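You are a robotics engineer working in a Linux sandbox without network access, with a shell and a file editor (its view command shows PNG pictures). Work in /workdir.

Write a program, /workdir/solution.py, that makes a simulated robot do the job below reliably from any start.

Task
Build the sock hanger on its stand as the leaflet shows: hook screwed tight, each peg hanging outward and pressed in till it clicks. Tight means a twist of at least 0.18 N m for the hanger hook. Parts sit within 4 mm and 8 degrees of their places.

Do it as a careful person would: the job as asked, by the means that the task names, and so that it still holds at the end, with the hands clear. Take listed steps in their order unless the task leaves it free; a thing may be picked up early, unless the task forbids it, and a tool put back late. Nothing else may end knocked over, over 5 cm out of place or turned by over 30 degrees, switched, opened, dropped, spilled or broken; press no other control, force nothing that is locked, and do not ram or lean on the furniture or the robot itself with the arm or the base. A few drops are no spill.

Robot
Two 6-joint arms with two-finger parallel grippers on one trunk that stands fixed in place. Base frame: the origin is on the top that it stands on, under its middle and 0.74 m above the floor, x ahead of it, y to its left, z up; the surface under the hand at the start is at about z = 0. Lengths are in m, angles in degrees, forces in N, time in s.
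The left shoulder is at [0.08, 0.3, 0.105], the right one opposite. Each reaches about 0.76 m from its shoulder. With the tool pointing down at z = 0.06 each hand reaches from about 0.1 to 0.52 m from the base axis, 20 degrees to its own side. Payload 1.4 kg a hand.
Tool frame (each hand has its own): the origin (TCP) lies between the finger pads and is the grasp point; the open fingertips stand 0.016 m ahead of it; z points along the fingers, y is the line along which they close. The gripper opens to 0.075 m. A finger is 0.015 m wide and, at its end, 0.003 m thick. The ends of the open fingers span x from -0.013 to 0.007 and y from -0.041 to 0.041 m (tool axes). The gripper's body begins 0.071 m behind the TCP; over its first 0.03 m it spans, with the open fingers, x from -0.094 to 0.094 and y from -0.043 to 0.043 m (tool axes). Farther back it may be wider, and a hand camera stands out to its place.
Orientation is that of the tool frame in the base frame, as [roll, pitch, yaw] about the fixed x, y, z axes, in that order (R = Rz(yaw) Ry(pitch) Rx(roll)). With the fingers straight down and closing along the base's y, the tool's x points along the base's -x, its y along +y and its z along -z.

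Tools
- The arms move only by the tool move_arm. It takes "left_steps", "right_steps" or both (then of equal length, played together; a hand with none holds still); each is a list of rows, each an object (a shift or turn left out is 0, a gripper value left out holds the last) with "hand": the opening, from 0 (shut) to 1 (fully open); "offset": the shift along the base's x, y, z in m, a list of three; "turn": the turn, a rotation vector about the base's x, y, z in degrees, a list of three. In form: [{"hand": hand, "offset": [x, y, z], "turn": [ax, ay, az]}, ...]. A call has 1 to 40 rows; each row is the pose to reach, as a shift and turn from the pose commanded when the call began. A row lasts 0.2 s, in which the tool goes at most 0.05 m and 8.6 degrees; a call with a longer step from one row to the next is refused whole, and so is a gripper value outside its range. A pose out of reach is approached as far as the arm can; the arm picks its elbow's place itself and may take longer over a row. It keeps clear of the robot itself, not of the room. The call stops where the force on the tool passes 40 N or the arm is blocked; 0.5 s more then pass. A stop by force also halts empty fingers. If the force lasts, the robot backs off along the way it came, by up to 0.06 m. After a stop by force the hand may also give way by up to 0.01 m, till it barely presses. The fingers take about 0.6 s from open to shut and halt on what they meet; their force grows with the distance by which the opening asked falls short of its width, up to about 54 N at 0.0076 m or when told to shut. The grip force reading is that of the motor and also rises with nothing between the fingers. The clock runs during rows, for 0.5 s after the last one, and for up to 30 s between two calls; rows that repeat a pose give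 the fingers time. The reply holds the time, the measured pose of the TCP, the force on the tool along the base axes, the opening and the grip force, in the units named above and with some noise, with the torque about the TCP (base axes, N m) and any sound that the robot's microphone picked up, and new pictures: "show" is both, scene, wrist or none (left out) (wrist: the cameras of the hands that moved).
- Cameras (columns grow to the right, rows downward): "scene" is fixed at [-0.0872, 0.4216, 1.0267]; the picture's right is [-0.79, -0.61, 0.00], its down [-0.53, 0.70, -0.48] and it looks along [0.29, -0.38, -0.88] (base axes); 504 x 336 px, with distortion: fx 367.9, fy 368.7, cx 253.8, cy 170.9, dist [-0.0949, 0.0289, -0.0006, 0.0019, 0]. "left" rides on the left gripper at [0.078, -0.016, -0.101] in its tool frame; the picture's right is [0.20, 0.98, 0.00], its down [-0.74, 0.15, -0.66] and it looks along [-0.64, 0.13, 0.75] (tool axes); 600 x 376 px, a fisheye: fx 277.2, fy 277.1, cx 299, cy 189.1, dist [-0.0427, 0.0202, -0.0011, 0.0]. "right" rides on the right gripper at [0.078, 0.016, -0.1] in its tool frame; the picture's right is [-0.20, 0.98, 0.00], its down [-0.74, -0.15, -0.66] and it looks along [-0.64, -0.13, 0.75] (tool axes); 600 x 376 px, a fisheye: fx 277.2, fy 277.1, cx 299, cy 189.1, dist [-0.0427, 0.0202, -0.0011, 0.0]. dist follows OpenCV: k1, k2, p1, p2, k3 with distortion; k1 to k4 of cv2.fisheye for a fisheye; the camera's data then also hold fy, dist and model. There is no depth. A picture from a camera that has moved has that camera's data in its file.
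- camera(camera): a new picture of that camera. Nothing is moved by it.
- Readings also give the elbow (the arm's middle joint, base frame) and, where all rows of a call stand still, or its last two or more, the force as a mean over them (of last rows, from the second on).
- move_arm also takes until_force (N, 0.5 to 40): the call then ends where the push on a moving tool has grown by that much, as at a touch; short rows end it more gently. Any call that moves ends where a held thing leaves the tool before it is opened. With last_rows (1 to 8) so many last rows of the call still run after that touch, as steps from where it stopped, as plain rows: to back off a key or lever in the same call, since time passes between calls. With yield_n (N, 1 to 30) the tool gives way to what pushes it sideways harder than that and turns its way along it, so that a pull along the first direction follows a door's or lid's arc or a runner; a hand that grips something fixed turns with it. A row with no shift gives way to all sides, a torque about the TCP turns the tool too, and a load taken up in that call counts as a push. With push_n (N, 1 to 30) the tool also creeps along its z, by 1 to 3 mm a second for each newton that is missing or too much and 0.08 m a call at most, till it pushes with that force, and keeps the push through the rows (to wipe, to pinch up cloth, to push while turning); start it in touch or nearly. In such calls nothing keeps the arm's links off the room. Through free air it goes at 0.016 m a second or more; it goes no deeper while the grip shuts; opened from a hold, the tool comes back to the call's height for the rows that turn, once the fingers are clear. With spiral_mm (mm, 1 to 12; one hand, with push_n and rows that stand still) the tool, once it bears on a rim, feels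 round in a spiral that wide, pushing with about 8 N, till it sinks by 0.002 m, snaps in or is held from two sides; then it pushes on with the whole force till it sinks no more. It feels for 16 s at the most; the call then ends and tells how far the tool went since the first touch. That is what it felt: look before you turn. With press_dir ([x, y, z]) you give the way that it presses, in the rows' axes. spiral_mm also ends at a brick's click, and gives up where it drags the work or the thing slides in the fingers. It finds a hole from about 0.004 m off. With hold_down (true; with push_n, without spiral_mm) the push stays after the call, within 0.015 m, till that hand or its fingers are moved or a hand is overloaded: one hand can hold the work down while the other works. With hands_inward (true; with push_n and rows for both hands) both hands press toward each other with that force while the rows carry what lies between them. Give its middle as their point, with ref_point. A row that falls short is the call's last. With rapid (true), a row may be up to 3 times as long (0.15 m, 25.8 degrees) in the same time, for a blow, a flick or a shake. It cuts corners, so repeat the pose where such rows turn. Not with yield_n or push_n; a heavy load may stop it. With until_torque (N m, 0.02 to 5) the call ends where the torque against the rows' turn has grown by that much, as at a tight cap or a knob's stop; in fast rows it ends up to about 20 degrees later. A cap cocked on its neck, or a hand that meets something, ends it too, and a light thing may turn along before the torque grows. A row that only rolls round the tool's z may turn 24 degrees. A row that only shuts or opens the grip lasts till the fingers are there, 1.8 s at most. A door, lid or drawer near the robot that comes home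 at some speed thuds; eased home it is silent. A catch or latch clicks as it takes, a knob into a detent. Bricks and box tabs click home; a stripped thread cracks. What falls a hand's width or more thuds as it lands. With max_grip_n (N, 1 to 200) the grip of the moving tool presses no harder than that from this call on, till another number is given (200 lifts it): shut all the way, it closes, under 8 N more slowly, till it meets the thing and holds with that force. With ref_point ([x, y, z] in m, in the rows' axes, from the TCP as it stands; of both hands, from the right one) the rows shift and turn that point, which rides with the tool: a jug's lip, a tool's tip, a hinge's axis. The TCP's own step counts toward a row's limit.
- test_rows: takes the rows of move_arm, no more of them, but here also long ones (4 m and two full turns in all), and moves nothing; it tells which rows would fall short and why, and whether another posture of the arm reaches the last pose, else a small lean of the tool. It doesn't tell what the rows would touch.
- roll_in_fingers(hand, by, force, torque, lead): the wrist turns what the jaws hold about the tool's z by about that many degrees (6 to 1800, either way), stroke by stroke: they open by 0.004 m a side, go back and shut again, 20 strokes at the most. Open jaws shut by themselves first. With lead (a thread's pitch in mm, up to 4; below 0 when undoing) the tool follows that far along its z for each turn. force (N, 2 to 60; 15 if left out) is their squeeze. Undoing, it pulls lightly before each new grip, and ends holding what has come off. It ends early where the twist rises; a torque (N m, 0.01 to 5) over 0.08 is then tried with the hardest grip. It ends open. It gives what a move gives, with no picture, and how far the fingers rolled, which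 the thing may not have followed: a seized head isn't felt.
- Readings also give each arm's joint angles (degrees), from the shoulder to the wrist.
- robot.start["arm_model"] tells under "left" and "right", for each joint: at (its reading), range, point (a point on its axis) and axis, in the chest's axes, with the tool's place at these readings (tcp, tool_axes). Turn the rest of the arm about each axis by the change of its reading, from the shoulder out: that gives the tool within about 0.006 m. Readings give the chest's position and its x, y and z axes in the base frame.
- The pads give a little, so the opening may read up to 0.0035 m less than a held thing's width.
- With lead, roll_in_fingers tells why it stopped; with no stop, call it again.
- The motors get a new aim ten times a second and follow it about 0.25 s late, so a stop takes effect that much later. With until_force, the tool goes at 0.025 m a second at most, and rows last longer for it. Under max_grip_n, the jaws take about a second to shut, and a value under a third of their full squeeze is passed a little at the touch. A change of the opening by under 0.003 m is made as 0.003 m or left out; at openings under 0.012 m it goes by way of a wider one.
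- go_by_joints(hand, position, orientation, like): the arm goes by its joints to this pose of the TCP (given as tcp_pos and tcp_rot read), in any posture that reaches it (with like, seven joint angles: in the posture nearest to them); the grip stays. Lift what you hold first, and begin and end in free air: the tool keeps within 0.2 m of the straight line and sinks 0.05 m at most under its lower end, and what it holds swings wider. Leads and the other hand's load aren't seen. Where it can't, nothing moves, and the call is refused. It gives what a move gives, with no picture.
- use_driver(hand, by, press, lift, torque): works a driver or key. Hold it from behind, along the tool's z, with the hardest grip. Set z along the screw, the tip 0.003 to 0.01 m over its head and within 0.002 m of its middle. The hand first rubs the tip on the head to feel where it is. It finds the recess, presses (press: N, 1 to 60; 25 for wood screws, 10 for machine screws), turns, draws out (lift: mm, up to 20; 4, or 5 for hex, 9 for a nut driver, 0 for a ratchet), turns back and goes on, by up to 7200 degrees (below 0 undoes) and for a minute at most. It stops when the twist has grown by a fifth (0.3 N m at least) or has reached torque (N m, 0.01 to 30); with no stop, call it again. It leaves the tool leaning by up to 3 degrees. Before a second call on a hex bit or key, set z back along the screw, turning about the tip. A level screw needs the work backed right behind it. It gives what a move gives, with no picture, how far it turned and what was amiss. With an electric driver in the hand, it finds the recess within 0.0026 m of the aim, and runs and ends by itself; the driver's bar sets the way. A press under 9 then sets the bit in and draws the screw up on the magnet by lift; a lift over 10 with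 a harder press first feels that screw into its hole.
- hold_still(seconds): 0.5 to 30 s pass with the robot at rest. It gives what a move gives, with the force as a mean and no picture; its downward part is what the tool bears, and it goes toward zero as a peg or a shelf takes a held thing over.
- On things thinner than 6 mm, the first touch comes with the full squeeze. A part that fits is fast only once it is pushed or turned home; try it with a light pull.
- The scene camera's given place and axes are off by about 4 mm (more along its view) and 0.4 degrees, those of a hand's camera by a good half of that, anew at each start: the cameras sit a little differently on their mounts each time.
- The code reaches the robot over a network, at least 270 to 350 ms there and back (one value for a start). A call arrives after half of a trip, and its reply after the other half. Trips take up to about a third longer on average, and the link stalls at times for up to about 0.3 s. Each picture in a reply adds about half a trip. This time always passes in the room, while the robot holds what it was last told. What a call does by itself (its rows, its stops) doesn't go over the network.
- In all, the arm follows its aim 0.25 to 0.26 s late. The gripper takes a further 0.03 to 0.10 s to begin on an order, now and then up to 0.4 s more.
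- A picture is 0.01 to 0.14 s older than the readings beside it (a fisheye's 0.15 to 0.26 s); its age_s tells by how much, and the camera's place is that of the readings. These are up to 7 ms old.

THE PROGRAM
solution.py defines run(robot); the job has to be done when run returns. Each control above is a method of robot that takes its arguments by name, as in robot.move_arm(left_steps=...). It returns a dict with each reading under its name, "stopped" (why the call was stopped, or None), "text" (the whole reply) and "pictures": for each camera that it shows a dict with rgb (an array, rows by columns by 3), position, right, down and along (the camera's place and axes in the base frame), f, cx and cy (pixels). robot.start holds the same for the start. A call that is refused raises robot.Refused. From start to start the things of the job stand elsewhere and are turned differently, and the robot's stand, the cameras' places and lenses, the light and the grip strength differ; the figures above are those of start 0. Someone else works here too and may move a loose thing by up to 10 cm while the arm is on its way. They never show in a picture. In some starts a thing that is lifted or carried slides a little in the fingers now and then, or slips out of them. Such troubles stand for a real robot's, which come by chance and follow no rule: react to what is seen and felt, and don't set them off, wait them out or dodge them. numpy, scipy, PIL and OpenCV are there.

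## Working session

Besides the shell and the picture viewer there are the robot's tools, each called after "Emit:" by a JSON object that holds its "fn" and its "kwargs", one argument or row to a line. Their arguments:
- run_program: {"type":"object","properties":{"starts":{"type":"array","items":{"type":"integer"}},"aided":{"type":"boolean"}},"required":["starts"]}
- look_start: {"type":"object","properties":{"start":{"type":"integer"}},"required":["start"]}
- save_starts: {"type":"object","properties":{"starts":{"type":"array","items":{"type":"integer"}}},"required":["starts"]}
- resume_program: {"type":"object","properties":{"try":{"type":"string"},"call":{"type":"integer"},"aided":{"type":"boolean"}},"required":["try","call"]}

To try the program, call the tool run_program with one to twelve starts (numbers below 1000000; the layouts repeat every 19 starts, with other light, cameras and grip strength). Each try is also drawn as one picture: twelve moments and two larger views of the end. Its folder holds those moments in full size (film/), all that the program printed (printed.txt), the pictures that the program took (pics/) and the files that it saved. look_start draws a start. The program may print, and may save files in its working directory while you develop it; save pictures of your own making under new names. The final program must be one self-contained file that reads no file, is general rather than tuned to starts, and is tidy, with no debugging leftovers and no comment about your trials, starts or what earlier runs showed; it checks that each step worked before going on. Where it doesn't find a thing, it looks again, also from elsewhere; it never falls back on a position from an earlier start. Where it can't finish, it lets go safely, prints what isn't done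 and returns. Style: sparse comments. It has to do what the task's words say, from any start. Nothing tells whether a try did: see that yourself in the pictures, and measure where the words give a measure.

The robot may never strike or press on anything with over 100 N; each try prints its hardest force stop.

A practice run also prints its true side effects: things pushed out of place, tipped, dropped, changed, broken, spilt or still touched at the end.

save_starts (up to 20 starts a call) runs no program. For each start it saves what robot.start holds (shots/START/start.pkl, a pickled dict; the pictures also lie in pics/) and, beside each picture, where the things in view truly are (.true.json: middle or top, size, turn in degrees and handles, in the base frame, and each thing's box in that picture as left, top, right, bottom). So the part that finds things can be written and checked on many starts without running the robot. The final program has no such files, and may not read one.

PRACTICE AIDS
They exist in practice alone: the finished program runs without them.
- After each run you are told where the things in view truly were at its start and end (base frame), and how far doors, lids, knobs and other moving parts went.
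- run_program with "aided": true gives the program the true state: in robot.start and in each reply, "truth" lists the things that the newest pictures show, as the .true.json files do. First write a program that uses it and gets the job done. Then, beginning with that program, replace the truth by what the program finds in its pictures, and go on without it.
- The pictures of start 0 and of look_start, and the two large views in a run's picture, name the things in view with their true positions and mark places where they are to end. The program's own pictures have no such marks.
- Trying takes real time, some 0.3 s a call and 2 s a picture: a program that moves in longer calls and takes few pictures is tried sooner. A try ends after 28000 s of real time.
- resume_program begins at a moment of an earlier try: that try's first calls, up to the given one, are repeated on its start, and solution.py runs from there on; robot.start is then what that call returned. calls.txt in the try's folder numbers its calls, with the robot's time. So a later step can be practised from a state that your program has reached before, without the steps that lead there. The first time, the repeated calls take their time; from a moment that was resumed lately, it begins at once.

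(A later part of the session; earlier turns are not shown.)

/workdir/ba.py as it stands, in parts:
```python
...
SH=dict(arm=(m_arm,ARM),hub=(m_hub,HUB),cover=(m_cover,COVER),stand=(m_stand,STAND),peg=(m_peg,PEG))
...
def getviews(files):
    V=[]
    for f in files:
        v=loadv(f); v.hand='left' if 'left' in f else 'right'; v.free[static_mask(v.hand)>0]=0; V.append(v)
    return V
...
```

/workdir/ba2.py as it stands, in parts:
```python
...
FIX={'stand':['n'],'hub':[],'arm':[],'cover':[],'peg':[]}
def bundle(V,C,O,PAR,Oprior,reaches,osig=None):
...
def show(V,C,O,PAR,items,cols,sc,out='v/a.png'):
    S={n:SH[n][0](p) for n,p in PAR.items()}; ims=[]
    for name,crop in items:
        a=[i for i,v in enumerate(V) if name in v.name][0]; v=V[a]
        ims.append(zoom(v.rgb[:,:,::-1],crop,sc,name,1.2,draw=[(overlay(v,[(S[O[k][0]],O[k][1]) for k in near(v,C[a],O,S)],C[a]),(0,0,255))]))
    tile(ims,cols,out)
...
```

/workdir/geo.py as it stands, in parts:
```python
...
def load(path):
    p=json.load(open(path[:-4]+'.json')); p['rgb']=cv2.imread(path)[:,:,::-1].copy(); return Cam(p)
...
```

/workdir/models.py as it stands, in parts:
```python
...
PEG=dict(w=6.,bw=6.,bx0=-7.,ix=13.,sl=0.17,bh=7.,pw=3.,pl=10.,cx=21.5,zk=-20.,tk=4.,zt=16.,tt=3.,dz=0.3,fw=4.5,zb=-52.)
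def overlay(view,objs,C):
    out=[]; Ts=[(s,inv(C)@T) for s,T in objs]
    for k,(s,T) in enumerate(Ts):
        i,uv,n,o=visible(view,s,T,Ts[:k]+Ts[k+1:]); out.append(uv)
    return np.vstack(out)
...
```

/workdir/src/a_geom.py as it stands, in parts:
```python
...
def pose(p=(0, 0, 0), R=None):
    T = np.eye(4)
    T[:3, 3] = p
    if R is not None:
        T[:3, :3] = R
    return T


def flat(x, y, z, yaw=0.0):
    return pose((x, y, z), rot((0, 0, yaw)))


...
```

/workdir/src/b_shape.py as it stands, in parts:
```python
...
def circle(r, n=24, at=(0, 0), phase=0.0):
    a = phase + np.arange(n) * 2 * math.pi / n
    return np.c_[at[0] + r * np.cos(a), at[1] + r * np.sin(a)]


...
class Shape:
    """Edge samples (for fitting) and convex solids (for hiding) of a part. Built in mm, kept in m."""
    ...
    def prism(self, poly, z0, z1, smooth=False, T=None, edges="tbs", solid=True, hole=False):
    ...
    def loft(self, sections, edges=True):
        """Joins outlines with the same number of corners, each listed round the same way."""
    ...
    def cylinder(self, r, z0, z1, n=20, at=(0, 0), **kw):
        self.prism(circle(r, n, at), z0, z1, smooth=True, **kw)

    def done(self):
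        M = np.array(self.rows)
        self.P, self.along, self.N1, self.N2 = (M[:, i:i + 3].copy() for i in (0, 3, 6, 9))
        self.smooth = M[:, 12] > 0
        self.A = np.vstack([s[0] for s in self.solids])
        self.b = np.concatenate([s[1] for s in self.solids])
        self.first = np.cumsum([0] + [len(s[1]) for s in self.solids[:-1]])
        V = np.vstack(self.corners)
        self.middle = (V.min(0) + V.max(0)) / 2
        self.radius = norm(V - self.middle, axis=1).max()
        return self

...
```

```bash
cd /workdir && cat zoom.py mont.py solution.py ba2.py && ls start0/pics shots/0 shots/0/pics runs/* && python3 -c "
import pickle
d=pickle.load(open('shots/0/start.pkl','rb'))
print(d.keys()); print(d['text']); print(d['arm_model'])"
```

```text
import sys,cv2,numpy as np,os
# zoom.py out cols scale file@x0,y0,x1,y1 ...   (picture turned upright; ticks in raw pixel coordinates)
def zoom(im,c,sc,name='',gain=1.0,rot=True,draw=None):
    x0,y0,x1,y1=c
    z=cv2.resize(np.clip(im[y0:y1,x0:x1]*gain,0,255).astype(np.uint8),None,fx=sc,fy=sc,interpolation=cv2.INTER_CUBIC)
    if draw is not None:
        for pts,col in draw:
            for u,v in pts:
                if np.isfinite(u+v): cv2.circle(z,(int(((u-x0+.5)*sc-.5)*16),int(((v-y0+.5)*sc-.5)*16)),12,col,-1,cv2.LINE_AA,4)
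    if rot: z=z[::-1,::-1].copy()
    H,W=z.shape[:2]
    for x in range((x0+19)//20*20,x1,20):
        u=int((x-x0+.5)*sc); u=W-1-u if rot else u
        cv2.line(z,(u,0),(u,6),(0,255,255)); cv2.putText(z,str(x),(u-12,18),0,0.35,(0,255,255))
    for y in range((y0+19)//20*20,y1,20):
        v=int((y-y0+.5)*sc); v=H-1-v if rot else v
        cv2.line(z,(0,v),(6,v),(0,255,255)); cv2.putText(z,str(y),(8,v+4),0,0.35,(0,255,255))
    cv2.putText(z,name,(40,H-6),0,0.45,(255,255,255))
    return z
def tile(ims,cols,out):
    H=max(i.shape[0] for i in ims);W=max(i.shape[1] for i in ims)
    ims=[cv2.copyMakeBorder(i,0,H-i.shape[0],0,W-i.shape[1],0) for i in ims]
    while len(ims)%cols: ims.append(ims[0]*0)
    cv2.imwrite(out,np.vstack([np.hstack(ims[r:r+cols]) for r in range(0,len(ims),cols)]))
if __name__=='__main__':
    ims=[]
    for f in sys.argv[4:]:
        f,c=f.split('@'); c=list(map(int,c.split(',')))
        ims.append(zoom(cv2.imread(f),c,float(sys.argv[3]),os.path.basename(f)[:-4],1.3))
    tile(ims,int(sys.argv[2]),sys.argv[1])
import sys,cv2,numpy as np,os
# usage: mont.py out cols scale rot files...
out,cols,sc,rot=sys.argv[1],int(sys.argv[2]),float(sys.argv[3]),int(sys.argv[4])
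ims=[]
for f in sys.argv[5:]:
    crop=None
    if '@' in f: f,c=f.split('@'); crop=list(map(int,c.split(',')))
    im=cv2.imread(f)
    if crop: im=im[crop[1]:crop[3],crop[0]:crop[2]]
    if rot and 'scene' not in f: im=im[::-1,::-1]
    im=cv2.resize(im,None,fx=sc,fy=sc,interpolation=cv2.INTER_CUBIC if sc>=1 else cv2.INTER_AREA)
    cv2.putText(im,os.path.basename(f)[:-4],(4,14),0,0.5,(0,255,255),1); ims.append(im)
H=max(i.shape[0] for i in ims);W=max(i.shape[1] for i in ims)
ims=[cv2.copyMakeBorder(i,0,H-i.shape[0],0,W-i.shape[1],0) for i in ims]
while len(ims)%cols: ims.append(ims[0]*0)
cv2.imwrite(out,np.vstack([np.hstack(ims[r:r+cols]) for r in range(0,len(ims),cols)]))
import numpy as np, pickle, os
from scipy.spatial.transform import Rotation as Rot
def rv(a): return Rot.from_rotvec(a).as_matrix()
def rpy(a): return Rot.from_euler('xyz',a,degrees=True).as_matrix()
def tool(yaw,tilt,side=0):
    return rv([0,0,np.radians(yaw)])@rv([0,-np.radians(tilt),0])@rv([np.radians(side),0,0])@np.diag([-1.,1,-1])
def run(robot):
    LOG=[]; r=robot.start
    C={h:[np.array(r[h+'_tcp_pos']),rpy(r[h+'_tcp_rot'])] for h in ('left','right')}
    def go(h,p,R,show='none',hand=None,rep=1,v=0.03,**kw):
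        d=np.array(p)-C[h][0]; w=Rot.from_matrix(R@C[h][1].T).as_rotvec(degrees=True)
        n=int(max(np.linalg.norm(d)/v,np.linalg.norm(w)/7))+1
        rows=[dict(offset=list(d*(i+1)/n),turn=list(w*(i+1)/n)) for i in range(n)]
        if hand is not None:
            for x in rows: x['hand']=hand
        rows+=[rows[-1]]*rep
        r=robot.move_arm(**{h+'_steps':rows},show=show,**kw)
        C[h]=[np.array(p),R]
        LOG.append((h,np.array(p),R,r))
        print('GO',h,np.round(p,4),np.round((r[h+'_tcp_pos']-np.array(p))*1000,1),r[h+'_force'],r[h+'_grip_width'],r['time'],r['stopped'])
        return r
    for h,s in (('left',1),('right',-1)):
        go(h,[0.40,0.33*s,0.30],tool(0,60))
        for o in (1,0.75,0.5,0.3,0.15,0): go(h,[0.40,0.33*s,0.30],tool(0,60),'wrist',o,3)
    go('left',[0.33,0.12,0.30],tool(-70,70),hand=1)
    for p,R in (([0.36,-0.06,0.22],tool(20,20)),([0.36,-0.06,0.22],tool(80,20))):
        go('right',p,R,hand=1); print(robot.camera(camera='left').keys())
    go('right',[0.36,-0.06,0.22],tool(20,20),hand=0,rep=4); robot.camera(camera='left')
    go('right',[0.40,-0.33,0.25],tool(0,40),hand=1)
    rng=np.random.default_rng(0)
    p=np.array([0.36,0.04,0.16]); R=tool(-40,18)
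    go('left',p,R)
    for ax in range(3):
        for d in [1]*5+[-1]*9+[1]*4:
            p=p+np.eye(3)[ax]*d*0.001; go('left',p,R)
    for k in range(25):
        go('left',p+rng.uniform(-1,1,3)*0.008,rv(rng.uniform(-1,1,3)*0.04)@R,v=rng.choice([0.003,0.03]))
    r=robot.hold_still(seconds=5); print(r['text'])
    pickle.dump(LOG,open('log.pkl','wb'))
from ba import *
import scipy.sparse as sp, scipy.sparse.linalg as spl
FIX={'stand':['n'],'hub':[],'arm':[],'cover':[],'peg':[]}
def bundle(V,C,O,PAR,Oprior,reaches,osig=None):
    for reach in reaches:
        S={n:SH[n][0](p) for n,p in PAR.items()}
        keys=[(n,k) for n,p in PAR.items() for k in p if k not in FIX[n]]
        dP={}
        for n,k in keys:
            for e in (0.004,-0.004,0.0005):
                q=dict(PAR[n]); q[k]+=e; s=SH[n][0](q)
                if len(s.P)==len(S[n].P): dP[n,k]=(s.P-S[n].P)/e; break
            else: dP[n,k]=0*S[n].P
        nv,no=len(V),len(O); N=6*nv+6*no+len(keys)
        obs=[]
        for a,v in enumerate(V):
            ks=near(v,C[a],O,S,0.36); Ts=[(S[O[k][0]],inv(C[a])@O[k][1]) for k in ks]
            for j,k in enumerate(ks):
                s,M=Ts[j]; i,uv,nr,_=visible(v,s,M,Ts[:j]+Ts[j+1:])
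                if len(i)<5: continue
                off,st=v.edge_peaks(uv,nr,reach,s.colour); X=apply(M,s.P[i])
                sl=np.stack([((v.project(X+e)-uv)*nr).sum(1) for e in 1e-6*np.eye(3)],1)/1e-6
                F=inv(camtool(v.hand)); l=sl@F[:3,:3]; Jc=-np.c_[l,np.cross(apply(inv(F),X),l)]
                l=sl@M[:3,:3]; Jo=np.c_[l,np.cross(s.P[i],l)]
                kk=[q for q,(n,_) in enumerate(keys) if n==O[k][0]]
                Js=np.stack([(l*dP[keys[q]][i]).sum(1) for q in kk],1)
                cols=np.r_[6*a+np.arange(6),6*nv+6*k+np.arange(6),6*nv+6*no+np.array(kk)]
                obs.append((cols,np.c_[Jc,Jo,Js],off,st,np.minimum(1,(0.15/norm(X,axis=1))**2),O[k][0]))
        U=np.array([MM,MM,MM,DEG,DEG,DEG])
        stiff=np.r_[np.tile(1/(U*[8,8,8,4,4,4])**2,nv),np.concatenate([1/(U*({'stand':[30,30,.01,.01,.01,5],'peg':[1,.3,5,.3,.3,.3],'arm':[.3,.3,.01,.01,.3,.3]}.get(n,[.3,.3,.01,.01,.01,1])))**2 for n,_ in O]),np.full(len(keys),1/1.5**2)]
        cur=np.r_[np.concatenate([between(v.T@inv(camtool(v.hand)),c@inv(camtool(v.hand))) for v,c in zip(V,C)]),np.concatenate([between(P,T) for P,(n,T) in zip(Oprior,O)]),np.zeros(len(keys))]
        x=np.zeros(N)
        for width in np.geomspace(0.7*reach,max(0.6,0.25*reach),4):
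            H=np.diag(stiff); g=-stiff*(cur+x); sc={}
            for cols,J,off,st,wd,n in obs:
                r=off-(J@x[cols])[:,None]; w=st/(1+(r/width)**2)**2; pk=np.argmax(w,1)[:,None]
                r,w,s=(np.take_along_axis(a,pk,1)[:,0] for a in (r,w,st)); w=w*wd*0.5
                H[np.ix_(cols,cols)]+=J.T@(J*w[:,None]); g[cols]+=J.T@(w*r)
                sc.setdefault(n,[]).append(np.minimum(1,2.5*s)/(1+(r/.9)**4))
            x+=np.linalg.solve(H,g)
        for a,v in enumerate(V): F=inv(camtool(v.hand)); C[a]=nudge(C[a]@F,x[6*a:6*a+6])@inv(F)
        for k in range(no): O[k][1]=nudge(O[k][1],x[6*nv+6*k:6*nv+6*k+6])
        for q,(n,k) in enumerate(keys): PAR[n][k]+=x[6*nv+6*no+q]
        print(reach,{n:round(float(np.concatenate(s).mean()),3) for n,s in sc.items()},flush=True)
    sd=np.sqrt(np.diag(inv(H)))[6*nv+6*no:]
    for n in PAR: print(n,' '.join('%s=%.2f%s'%(k,PAR[n][k],'?' if sd[q]>0.5 else '') for q,(m,k) in enumerate(keys) if m==n))
def show(V,C,O,PAR,items,cols,sc,out='v/a.png'):
    S={n:SH[n][0](p) for n,p in PAR.items()}; ims=[]
    for name,crop in items:
        a=[i for i,v in enumerate(V) if name in v.name][0]; v=V[a]
        ims.append(zoom(v.rgb[:,:,::-1],crop,sc,name,1.2,draw=[(overlay(v,[(S[O[k][0]],O[k][1]) for k in near(v,C[a],O,S)],C[a]),(0,0,255))]))
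    tile(ims,cols,out)
if __name__=='__main__':
    fs,C,O,PAR=pickle.load(open('ba0.pkl','rb')); V=getviews(fs); Op=[T for n,T in objects()]
    PAR['stand'].update(Ro=96,Ri=82,P=28,S=15,sw=9)
    bundle(V,C,O,PAR,Op,[9,8,7,6,5,5,4,4,3,3,2])
    pickle.dump((fs,C,O,PAR),open('ba1.pkl','wb'))
    show(V,C,O,PAR,[('010_left',(120,0,440,260)),('016_left',(170,60,490,260)),('041_right',(200,0,520,230)),('056_right',(30,0,350,200))],2,2.5)
runs/002_start0:
calls.txt
film
film.png
pics
printed.txt
solution.py

runs/003_start0:
calls.txt
film
film.png
log.pkl
pics
printed.txt
solution.py

runs/004_start0:
calls.txt
film
film.png
log.pkl
pics
printed.txt
solution.py

shots/0:
pics
start.pkl

shots/0/pics:
000_left.json
000_left.png
000_left.true.json
000_right.json
000_right.png
000_right.true.json
000_scene.json
000_scene.png
000_scene.true.json

start0/pics:
000_left.json
000_left.png
000_right.json
000_right.png
000_scene.json
000_scene.png
dict_keys(['stopped', 'text', 'time', 'left_tcp_pos', 'left_tcp_rot', 'left_force', 'left_torque', 'left_grip_width', 'left_finger_force', 'left_joint angles', 'left_elbow', 'right_tcp_pos', 'right_tcp_rot', 'right_force', 'right_torque', 'right_grip_width', 'right_finger_force', 'right_joint angles', 'right_elbow', 'chest position', 'chest axes', 'pictures', 'arm_model'])
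time: 0.0
left_tcp_pos: [0.3962, 0.2974, 0.1141]
left_tcp_rot: [-179.9, -1.5, 180.0]
left_force: [0.7, 0.6, 0.3]
left_torque: [0.03, 0.02, -0.01]
left_grip_width: 0.0749
left_finger_force: 0.1
left_joint angles: [0.3, 25.7, 0.0, 75.7, 80.1, 89.9, 0.4]
left_elbow: [0.195, 0.299, 0.343]
right_tcp_pos: [0.3978, -0.2972, 0.1209]
right_tcp_rot: [179.8, -1.7, 179.9]
right_force: [-0.1, 0.5, 0.1]
right_torque: [-0.03, 0.03, -0.02]
right_grip_width: 0.0749
right_finger_force: 0.1
right_joint angles: [0.3, 26.4, 0.0, 73.2, 82.1, 89.8, 0.4]
right_elbow: [0.197, -0.299, 0.342]
chest position: [0.0002, -0.0002, 0.1051]
chest axes: [[1.0, 0.0, 0.0], [0.0, 1.0, 0.0], [0.0, 0.0, 1.0]]
{'left': {'at': [0.35, 25.74, 0.0, 75.72, 80.08, 89.9, 0.36], 'range': [[-148.0, 173.0], [-88.0, 118.0], [0.0, 0.0], [2.0, 175.0], [-88.0, 88.0], [2.0, 178.0], [-118.0, 118.0]], 'point': [[0.06, 0.3, -0.0409], [0.08, 0.2999, 0.0], [0.08, 0.2999, 0.0], [0.1947, 0.2992, 0.2378], [0.4467, 0.2976, 0.2479], [0.4842, 0.2974, 0.1729], [0.4438, 0.2976, 0.1387]], 'axis': [[0.0, 0.0, -1.0], [0.0061, 1.0, 0.0], [0.0, 0.0, 0.0], [0.0061, 1.0, 0.0], [0.0061, 1.0, 0.0], [0.9996, -0.0061, -0.0269], [0.0269, 0.0016, 0.9996]], 'slides': [False, False, False, False, False, False, False], 'tcp': [0.3962, 0.2974, 0.0089], 'tool_axes': [[-0.9996, -0.0003, 0.0269], [-0.0003, 1.0, -0.0015], [-0.0269, -0.0016, -0.9996]]}, 'right': {'at': [0.35, 26.37, 0.0, 73.22, 82.07, 89.82, 0.44], 'range': [[-148.0, 173.0], [-88.0, 118.0], [0.0, 0.0], [2.0, 175.0], [-88.0, 88.0], [2.0, 178.0], [-118.0, 118.0]], 'point': [[0.06, -0.3, -0.0409], [0.08, -0.2999, 0.0], [0.08, -0.2999, 0.0], [0.1973, -0.2991, 0.2366], [0.4488, -0.2976, 0.2549], [0.4862, -0.2974, 0.1798], [0.4457, -0.2975, 0.1456]], 'axis': [[0.0, 0.0, 1.0], [-0.0061, 1.0, 0.0], [0.0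, 0.0, 0.0], [-0.0061, 1.0, 0.0], [-0.0061, 1.0, 0.0], [-0.9996, -0.0061, 0.029], [-0.029, 0.0029, -0.9996]], 'slides': [False, False, False, False, False, False, False], 'tcp': [0.3979, -0.2971, 0.016], 'tool_axes': [[-0.9996, 0.0015, 0.029], [0.0016, 1.0, 0.0029], [-0.029, 0.0029, -0.9996]]}}
```

View /workdir/start0/pics/000_scene.png

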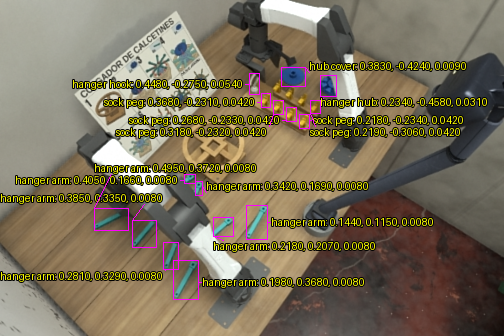

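```bash
cd /workdir && python3 mont.py v/a.png 3 1 1 runs/002_start0/pics/025_right.png runs/002_start0/pics/020_right.png runs/002_start0/pics/023_right.png runs/002_start0/pics/024_right.png runs/003_start0/pics/056_right.png runs/003_start0/pics/059_right.png runs/003_start0/pics/060_right.png runs/003_start0/pics/063_right.png runs/003_start0/pics/010_left.png; cat ba.py; ls runs/002_start0/pics | grep png | tr '\n' ' '; ls runs/003_start0/pics | grep png | tr '\n' ' '
```

```text
from models import *
from zoom import zoom,tile
import glob,pickle,sys,time,os
SH=dict(arm=(m_arm,ARM),hub=(m_hub,HUB),cover=(m_cover,COVER),stand=(m_stand,STAND),peg=(m_peg,PEG))
def objects():
    tr=json.load(open('shots/0/pics/000_scene.true.json'))['things']
    O=[['stand',flat(0.387,0.018,0,-2*DEG)]]
    for t in tr:
        T=flat(*t['centre'][:2],0,t['yaw']*DEG)
        if t['name']=='hanger hub': O.append(['hub',T])
        if t['name']=='hub cover': O.append(['cover',T])
        if t['name']=='hanger arm': O.append(['arm',T@shift(-0.0475,0,0)])
    T=flat(0.218,-0.234,0,-89*DEG)
    for r in range(2):
        for k in range(4): O.append(['peg',T@shift(-0.012+0.072*r,0.05*k,0.06)])
    return O
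def getviews(files):
    V=[]
    for f in files:
        v=loadv(f); v.hand='left' if 'left' in f else 'right'; v.free[static_mask(v.hand)>0]=0; V.append(v)
    return V
def mkeye(v,T,sig=(4,4,4,3,3,3)):
    e=Body([],v.T,sig,pivot=inv(camtool(v.hand))); e.T=T.copy(); return e
def near(v,C,O,S,lim=0.42):
    return [k for k,(n,T) in enumerate(O) if norm(apply(T,S[n].middle)-C[:3,3])<lim and apply(inv(C)@T,S[n].middle)[2]>-0.02]
if __name__=='__main__':
    fs=sorted(glob.glob('runs/003_start0/pics/0*t.png'))
    fs=[f for f in fs if int(os.path.basename(f)[:3]) not in (2,3,5,6,66,68,43,51)]+['runs/002_start0/pics/'+n+'.png' for n in ['012_left','014_left','015_left','017_right','019_right','020_right','023_right','024_right']]
    V=getviews(fs); O=objects(); S={n:f(p) for n,(f,p) in SH.items()}; C=[]
    for v in V:
        t=time.time(); best=None
        for tr in range(3):
            e=mkeye(v,v.T); B=[Body(S[O[k][0]],O[k][1],weight=0.3 if O[k][0]=='stand' else 1) for k in near(v,v.T,O,S)]
            s=search(v,e,B,e,blur=8)
            if best is None or s>best[0]: best=(s,e,B)
        s,e,B=best; s2=refine(v,e,B); C.append(e.T)
        print(v.name[-13:],'%.2f %.2f'%(s,s2),np.round(e.off()/[MM,MM,MM,DEG,DEG,DEG],1),'%.1fs'%(time.time()-t))
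    pickle.dump((fs,C,O,{n:p for n,(f,p) in SH.items()}),open('ba0.pkl','wb'))
000_left.png 000_right.png 000_scene.png 002_left.png 003_left.png 005_left.png 006_left.png 007_left.png 008_left.png 010_left.png 011_left.png 012_left.png 014_left.png 014_scene.png 015_left.png 017_right.png 019_right.png 020_right.png 023_right.png 024_right.png 025_right.png 025_scene.png 000_left.png 000_right.png 000_scene.png 002_left.png 003_left.png 005_left.png 006_left.png 007_left.png 009_left.png 010_left.png 011_left.png 013_left.png 014_left.png 016_left.png 020_left.png 021_left.png 025_left.png 026_left.png 029_left.png 032_left.png 034_left.png 035_left.png 039_right.png 041_right.png 042_right.png 043_right.png 045_right.png 046_right.png 049_right.png 051_right.png 053_right.png 055_right.png 056_right.png 059_right.png 060_right.png 063_right.png 066_right.png 068_right.png 072_right.png 073_right.png 
```

View /workdir/v/a.png

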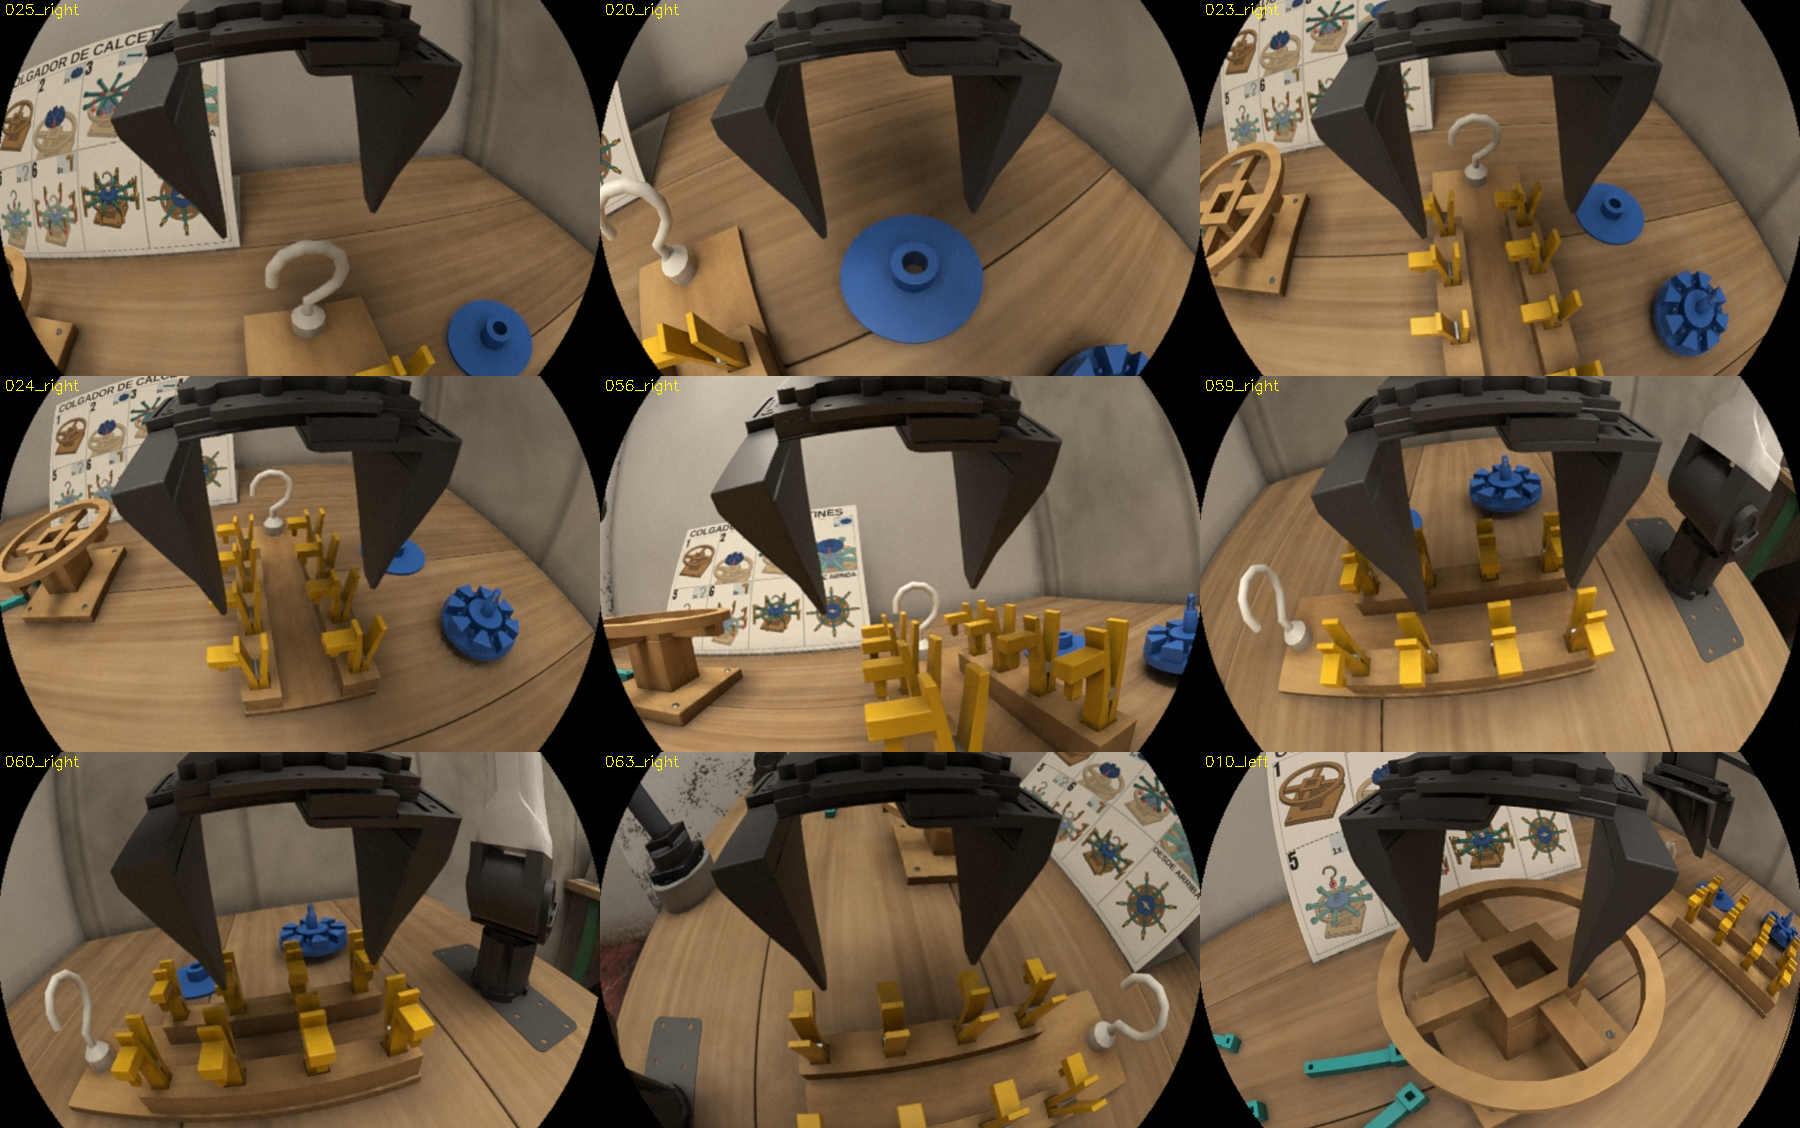

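```bash
cd /workdir && python3 zoom.py v/a.png 3 4 runs/002_start0/pics/025_right.png@230,20,380,150 runs/002_start0/pics/020_right.png@470,80,600,210 runs/002_start0/pics/023_right.png@260,160,400,290 runs/003_start0/pics/059_right.png@460,80,600,210 runs/003_start0/pics/060_right.png@460,40,600,170 runs/003_start0/pics/063_right.png@10,60,150,200
```

```text
(no output)
```

View /workdir/v/a.png

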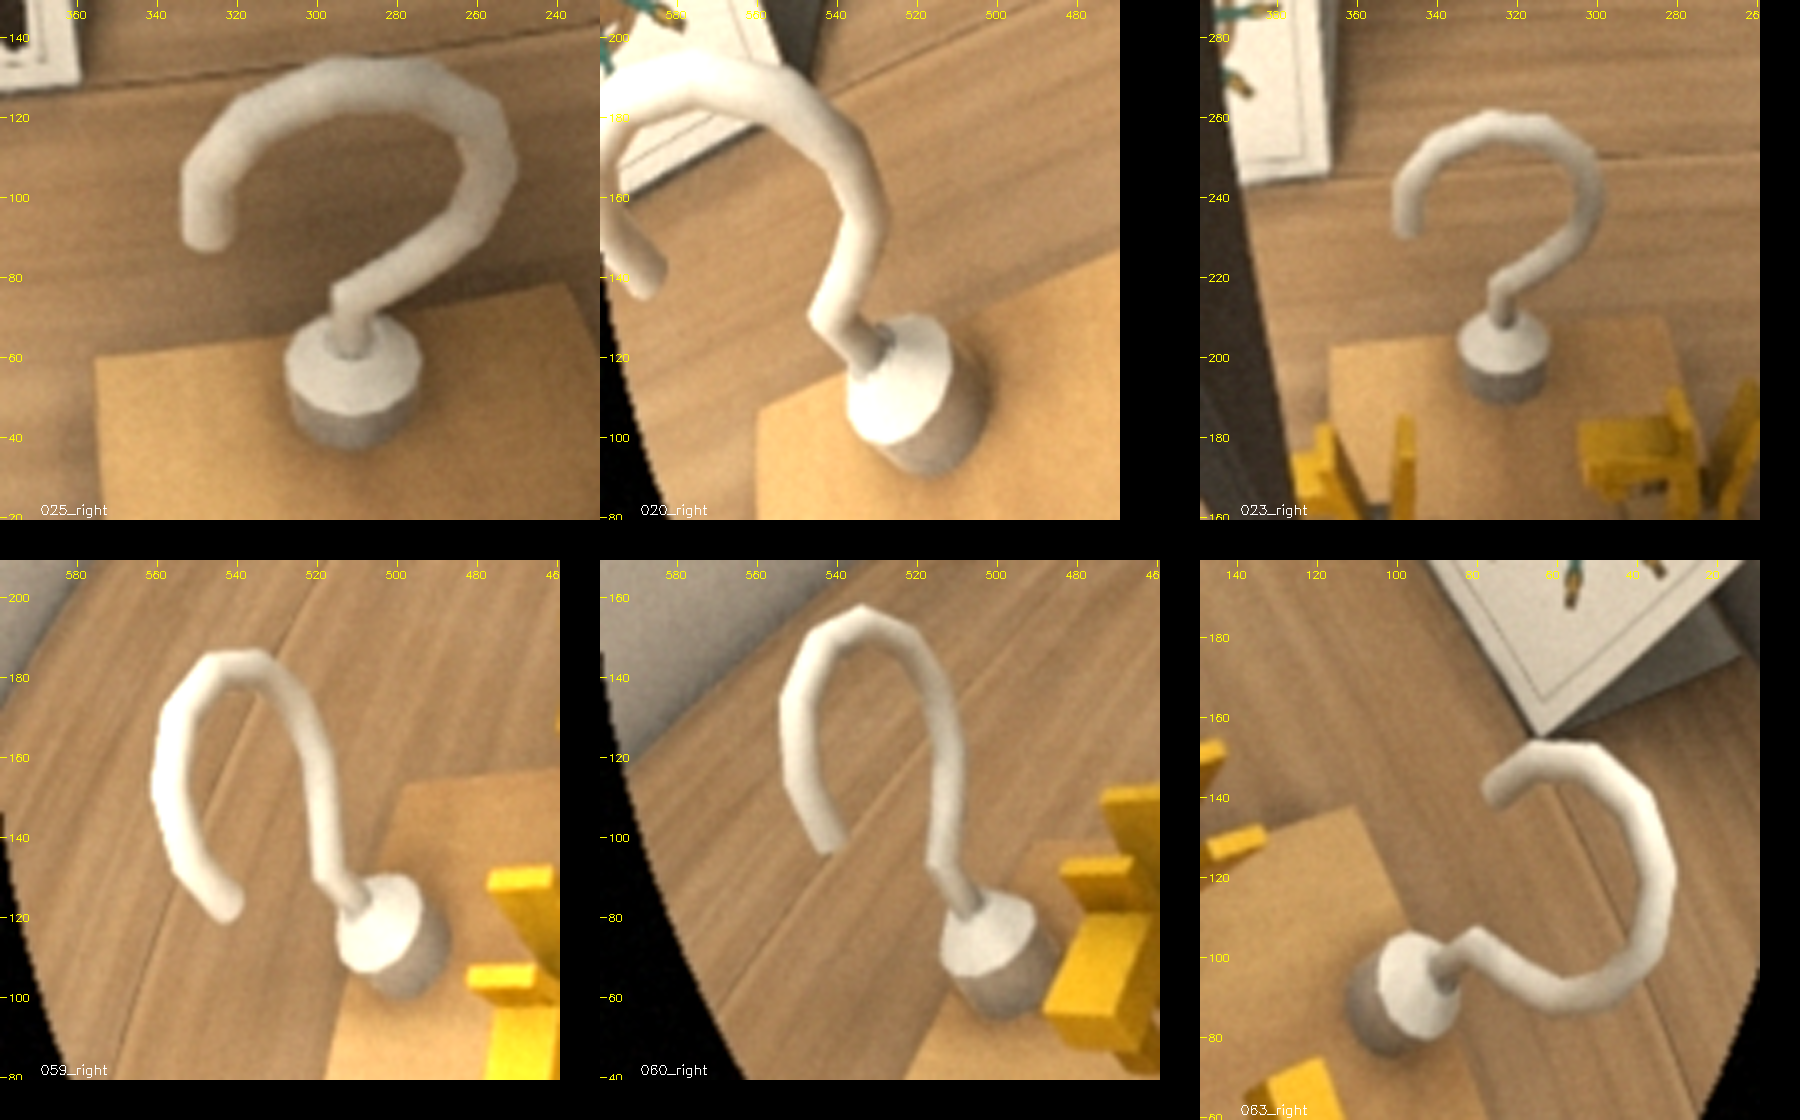

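```bash
cd /workdir && python3 - <<'E'
import re
s=open('src/b_shape.py').read()
s=s.replace('''    def done(self):''','''    def wire(self, r, points):
        for a, b in zip(np.array(points, float), np.array(points, float)[1:]):
            z = (b - a) / norm(b - a)
            self.cylinder(r, 0, norm(b - a), 12, T=pose(a, np.array([np.cross((0, 1, 0), z), (0, 1, 0), z]).T), edges="s")

    def done(self):''')
open('src/b_shape.py','w').write(s)
s=open('models.py').read()
s=s.replace('def overlay','''def m_hook(p):
    s=Shape(None,2.0)
    s.prism(circle(p['R'],12,phase=p['ph']*DEG),0,p['h'],smooth=True)
    s.loft([np.c_[circle(r,12,phase=p['ph']*DEG),np.full(12,z)] for r,z in ((p['R'],p['h']),(p['r'],p['hc']))],edges=False)
    a=np.linspace(p['a0'],p['a1'],9)*DEG
    s.wire(p['r'],[(0,0,p['hc']),(0,0,p['zs'])]+[(p['x0']+p['Rr']*np.cos(t),0,p['zc']+p['Rr']*np.sin(t)) for t in a])
    return s.done()
HOOK=dict(R=12.5,ph=0.,h=16.,hc=21.,r=3.3,zs=33.,x0=0.,Rr=25.,zc=63.,a0=-40.,a1=200.)
def overlay''')
open('models.py','w').write(s)
E
cat > t8.py <<'E'
from ba2 import *
import ba2
SH['hook']=(m_hook,HOOK); FIX['hook']=[]
fs,C,O,PAR=pickle.load(open('ba2.pkl','rb'))
print(fs)
V=getviews(fs)
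O.append(['hook',flat(0.448,-0.275,0.008,-89*DEG)]); PAR['hook']=dict(HOOK)
print(json.load(open('shots/0/pics/000_scene.true.json'))['things'][0:3])
show(V,C,O,PAR,[('020_right',(470,80,600,210)),('023_right',(260,160,400,290)),('059_right',(460,80,600,210)),('060_right',(460,40,600,170)),('063_right',(10,60,150,200)),('056_right',(220,60,360,200))],3,4)
E
python3 t8.py
```

```text
['runs/003_start0/pics/000_left.png', 'runs/003_start0/pics/000_right.png', 'runs/003_start0/pics/007_left.png', 'runs/003_start0/pics/009_left.png', 'runs/003_start0/pics/010_left.png', 'runs/003_start0/pics/011_left.png', 'runs/003_start0/pics/013_left.png', 'runs/003_start0/pics/014_left.png', 'runs/003_start0/pics/016_left.png', 'runs/003_start0/pics/020_left.png', 'runs/003_start0/pics/021_left.png', 'runs/003_start0/pics/025_left.png', 'runs/003_start0/pics/026_left.png', 'runs/003_start0/pics/029_left.png', 'runs/003_start0/pics/032_left.png', 'runs/003_start0/pics/034_left.png', 'runs/003_start0/pics/035_left.png', 'runs/003_start0/pics/039_right.png', 'runs/003_start0/pics/041_right.png', 'runs/003_start0/pics/042_right.png', 'runs/003_start0/pics/045_right.png', 'runs/003_start0/pics/046_right.png', 'runs/003_start0/pics/049_right.png', 'runs/003_start0/pics/053_right.png', 'runs/003_start0/pics/055_right.png', 'runs/003_start0/pics/056_right.png', 'runs/003_start0/pics/059_right.png', 'runs/003_start0/pics/060_right.png', 'runs/003_start0/pics/063_right.png', 'runs/003_start0/pics/072_right.png', 'runs/003_start0/pics/073_right.png', 'runs/002_start0/pics/012_left.png', 'runs/002_start0/pics/014_left.png', 'runs/002_start0/pics/015_left.png', 'runs/002_start0/pics/017_right.png', 'runs/002_start0/pics/019_right.png', 'runs/002_start0/pics/020_right.png', 'runs/002_start0/pics/023_right.png',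 'runs/002_start0/pics/024_right.png']
[{'name': 'hanger hub', 'centre': [0.234, -0.458, 0.031], 'size': [0.088, 0.088, 0.062], 'yaw': -65.0, 'tilt': 0, 'foot_top_z': [0.0, 0.062], 'box': [320, 75, 336, 96]}, {'name': 'hub cover', 'centre': [0.383, -0.424, 0.009], 'size': [0.087, 0.087, 0.018], 'yaw': -115.0, 'tilt': 0, 'foot_top_z': [0.0, 0.019], 'box': [281, 67, 305, 86]}, {'name': 'hanger arm', 'centre': [0.144, 0.115, 0.008], 'size': [0.107, 0.018, 0.015], 'yaw': -81.0, 'tilt': 0, 'foot_top_z': [0.0, 0.015], 'box': [246, 205, 267, 239]}]
```

View /workdir/v/a.png

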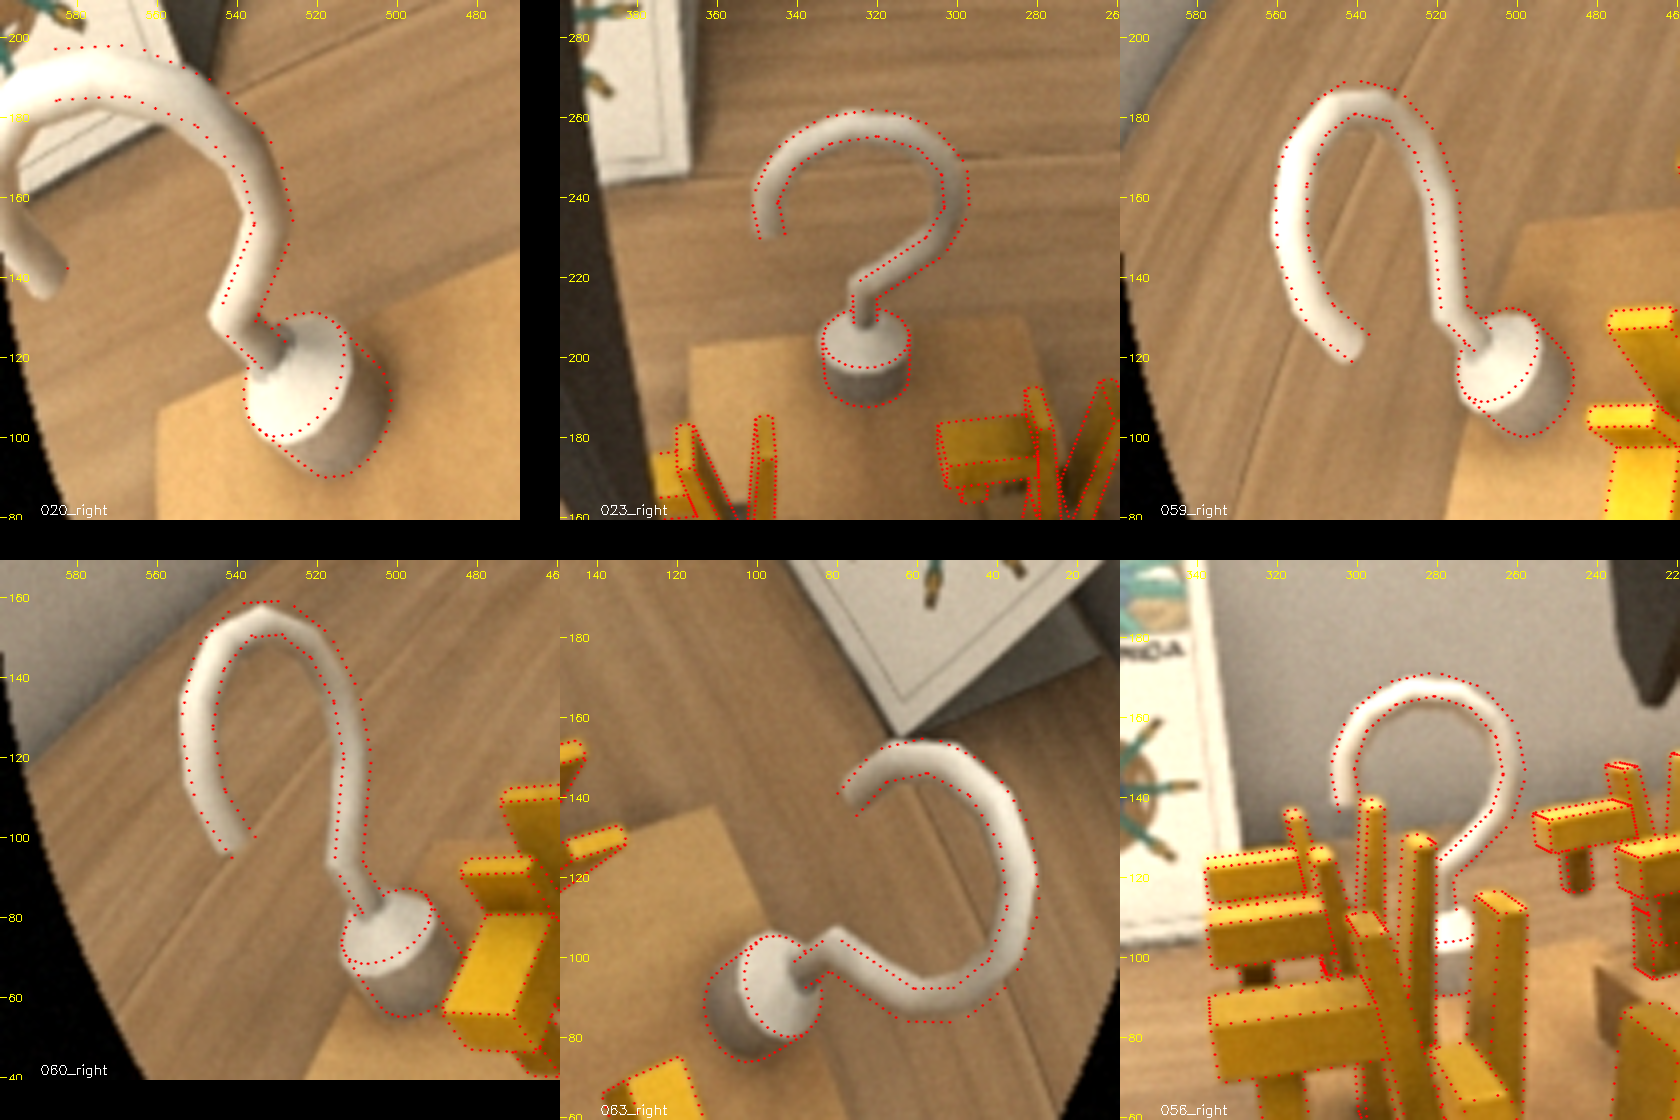

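```bash
cd /workdir && cat >> t8.py <<'E'
keep=[i for i,f in enumerate(fs) if 'right' in f]
V=[V[i] for i in keep]; C=[C[i] for i in keep]
Op=[T.copy() for n,T in O]
import ba2
src=open('ba2.py').read()
bundle(V,C,O,PAR,Op,[4,4,3,3,2])
print(O[-1][1])
show(V,C,O,PAR,[('020_right',(470,80,600,210)),('023_right',(260,160,400,290)),('059_right',(460,80,600,210)),('060_right',(460,40,600,170)),('063_right',(10,60,150,200)),('056_right',(220,60,360,200))],3,4)
E
sed -i "s/'arm':\[.3,.3,.01,.01,.3,.3\]/'arm':[.3,.3,.01,.01,.3,.3],'hook':[2,2,.01,.01,.01,2]/" ba2.py; time python3 t8.py | tail -12
```

```text
3 {'stand': 0.774, 'hub': 0.741, 'cover': 0.902, 'peg': 0.703, 'hook': 0.716, 'arm': 0.556}
2 {'stand': 0.773, 'hub': 0.741, 'cover': 0.898, 'peg': 0.702, 'hook': 0.718, 'arm': 0.56}
arm x0=-6.89? L=90.59? hx0=8.50? hx1=8.86? w=5.88 h=11.51? hw=8.57 hh=13.88? hb=0.67? sq=3.14? r=2.54?
hub f=13.38? z0=13.62 z1=19.81 R=44.79 rb=19.99 zb=31.55 rs=7.04 zs=48.60 rt=2.98 zt=61.65 a0=24.89 b0=3.03 a1=41.88 b1=10.01 z2=30.91 pr=1.31 pR=29.93 pz=28.67
cover R=44.78 t=3.51 rb=13.73 h=17.83 r=7.50
stand B=69.96 bt=12.56 P=30.02 pz=83.50 S=15.64 Ro=94.47 Ri=80.16 r0=79.87 r1=89.35 sw=8.93 s0=68.12 s1=79.37 ph=-2.47?
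peg w=5.82 bw=5.90 bx0=-6.89 ix=12.84 sl=0.11 bh=7.19 pw=2.76 pl=9.94 cx=21.01 zk=-18.82 tk=5.03 zt=15.36 tt=3.39 dz=-0.01 fw=6.89 zb=-33.56
hook R=13.07 ph=0.02? h=13.70 hc=21.00? r=3.19 zs=34.83? x0=-0.71 Rr=23.89 zc=63.50 a0=-39.45? a1=198.90?
[[ 2.87098827e-03  9.99995879e-01 -2.65051249e-06  4.48425954e-01]
 [-9.99995879e-01  2.87098827e-03  3.98314911e-08 -2.74342980e-01]
 [ 4.74409172e-08  2.65038721e-06  1.00000000e+00  7.99997848e-03]
 [ 0.00000000e+00  0.00000000e+00  0.00000000e+00  1.00000000e+00]]
real	0m12.776s
user	0m15.935s
sys	0m0.197s
```

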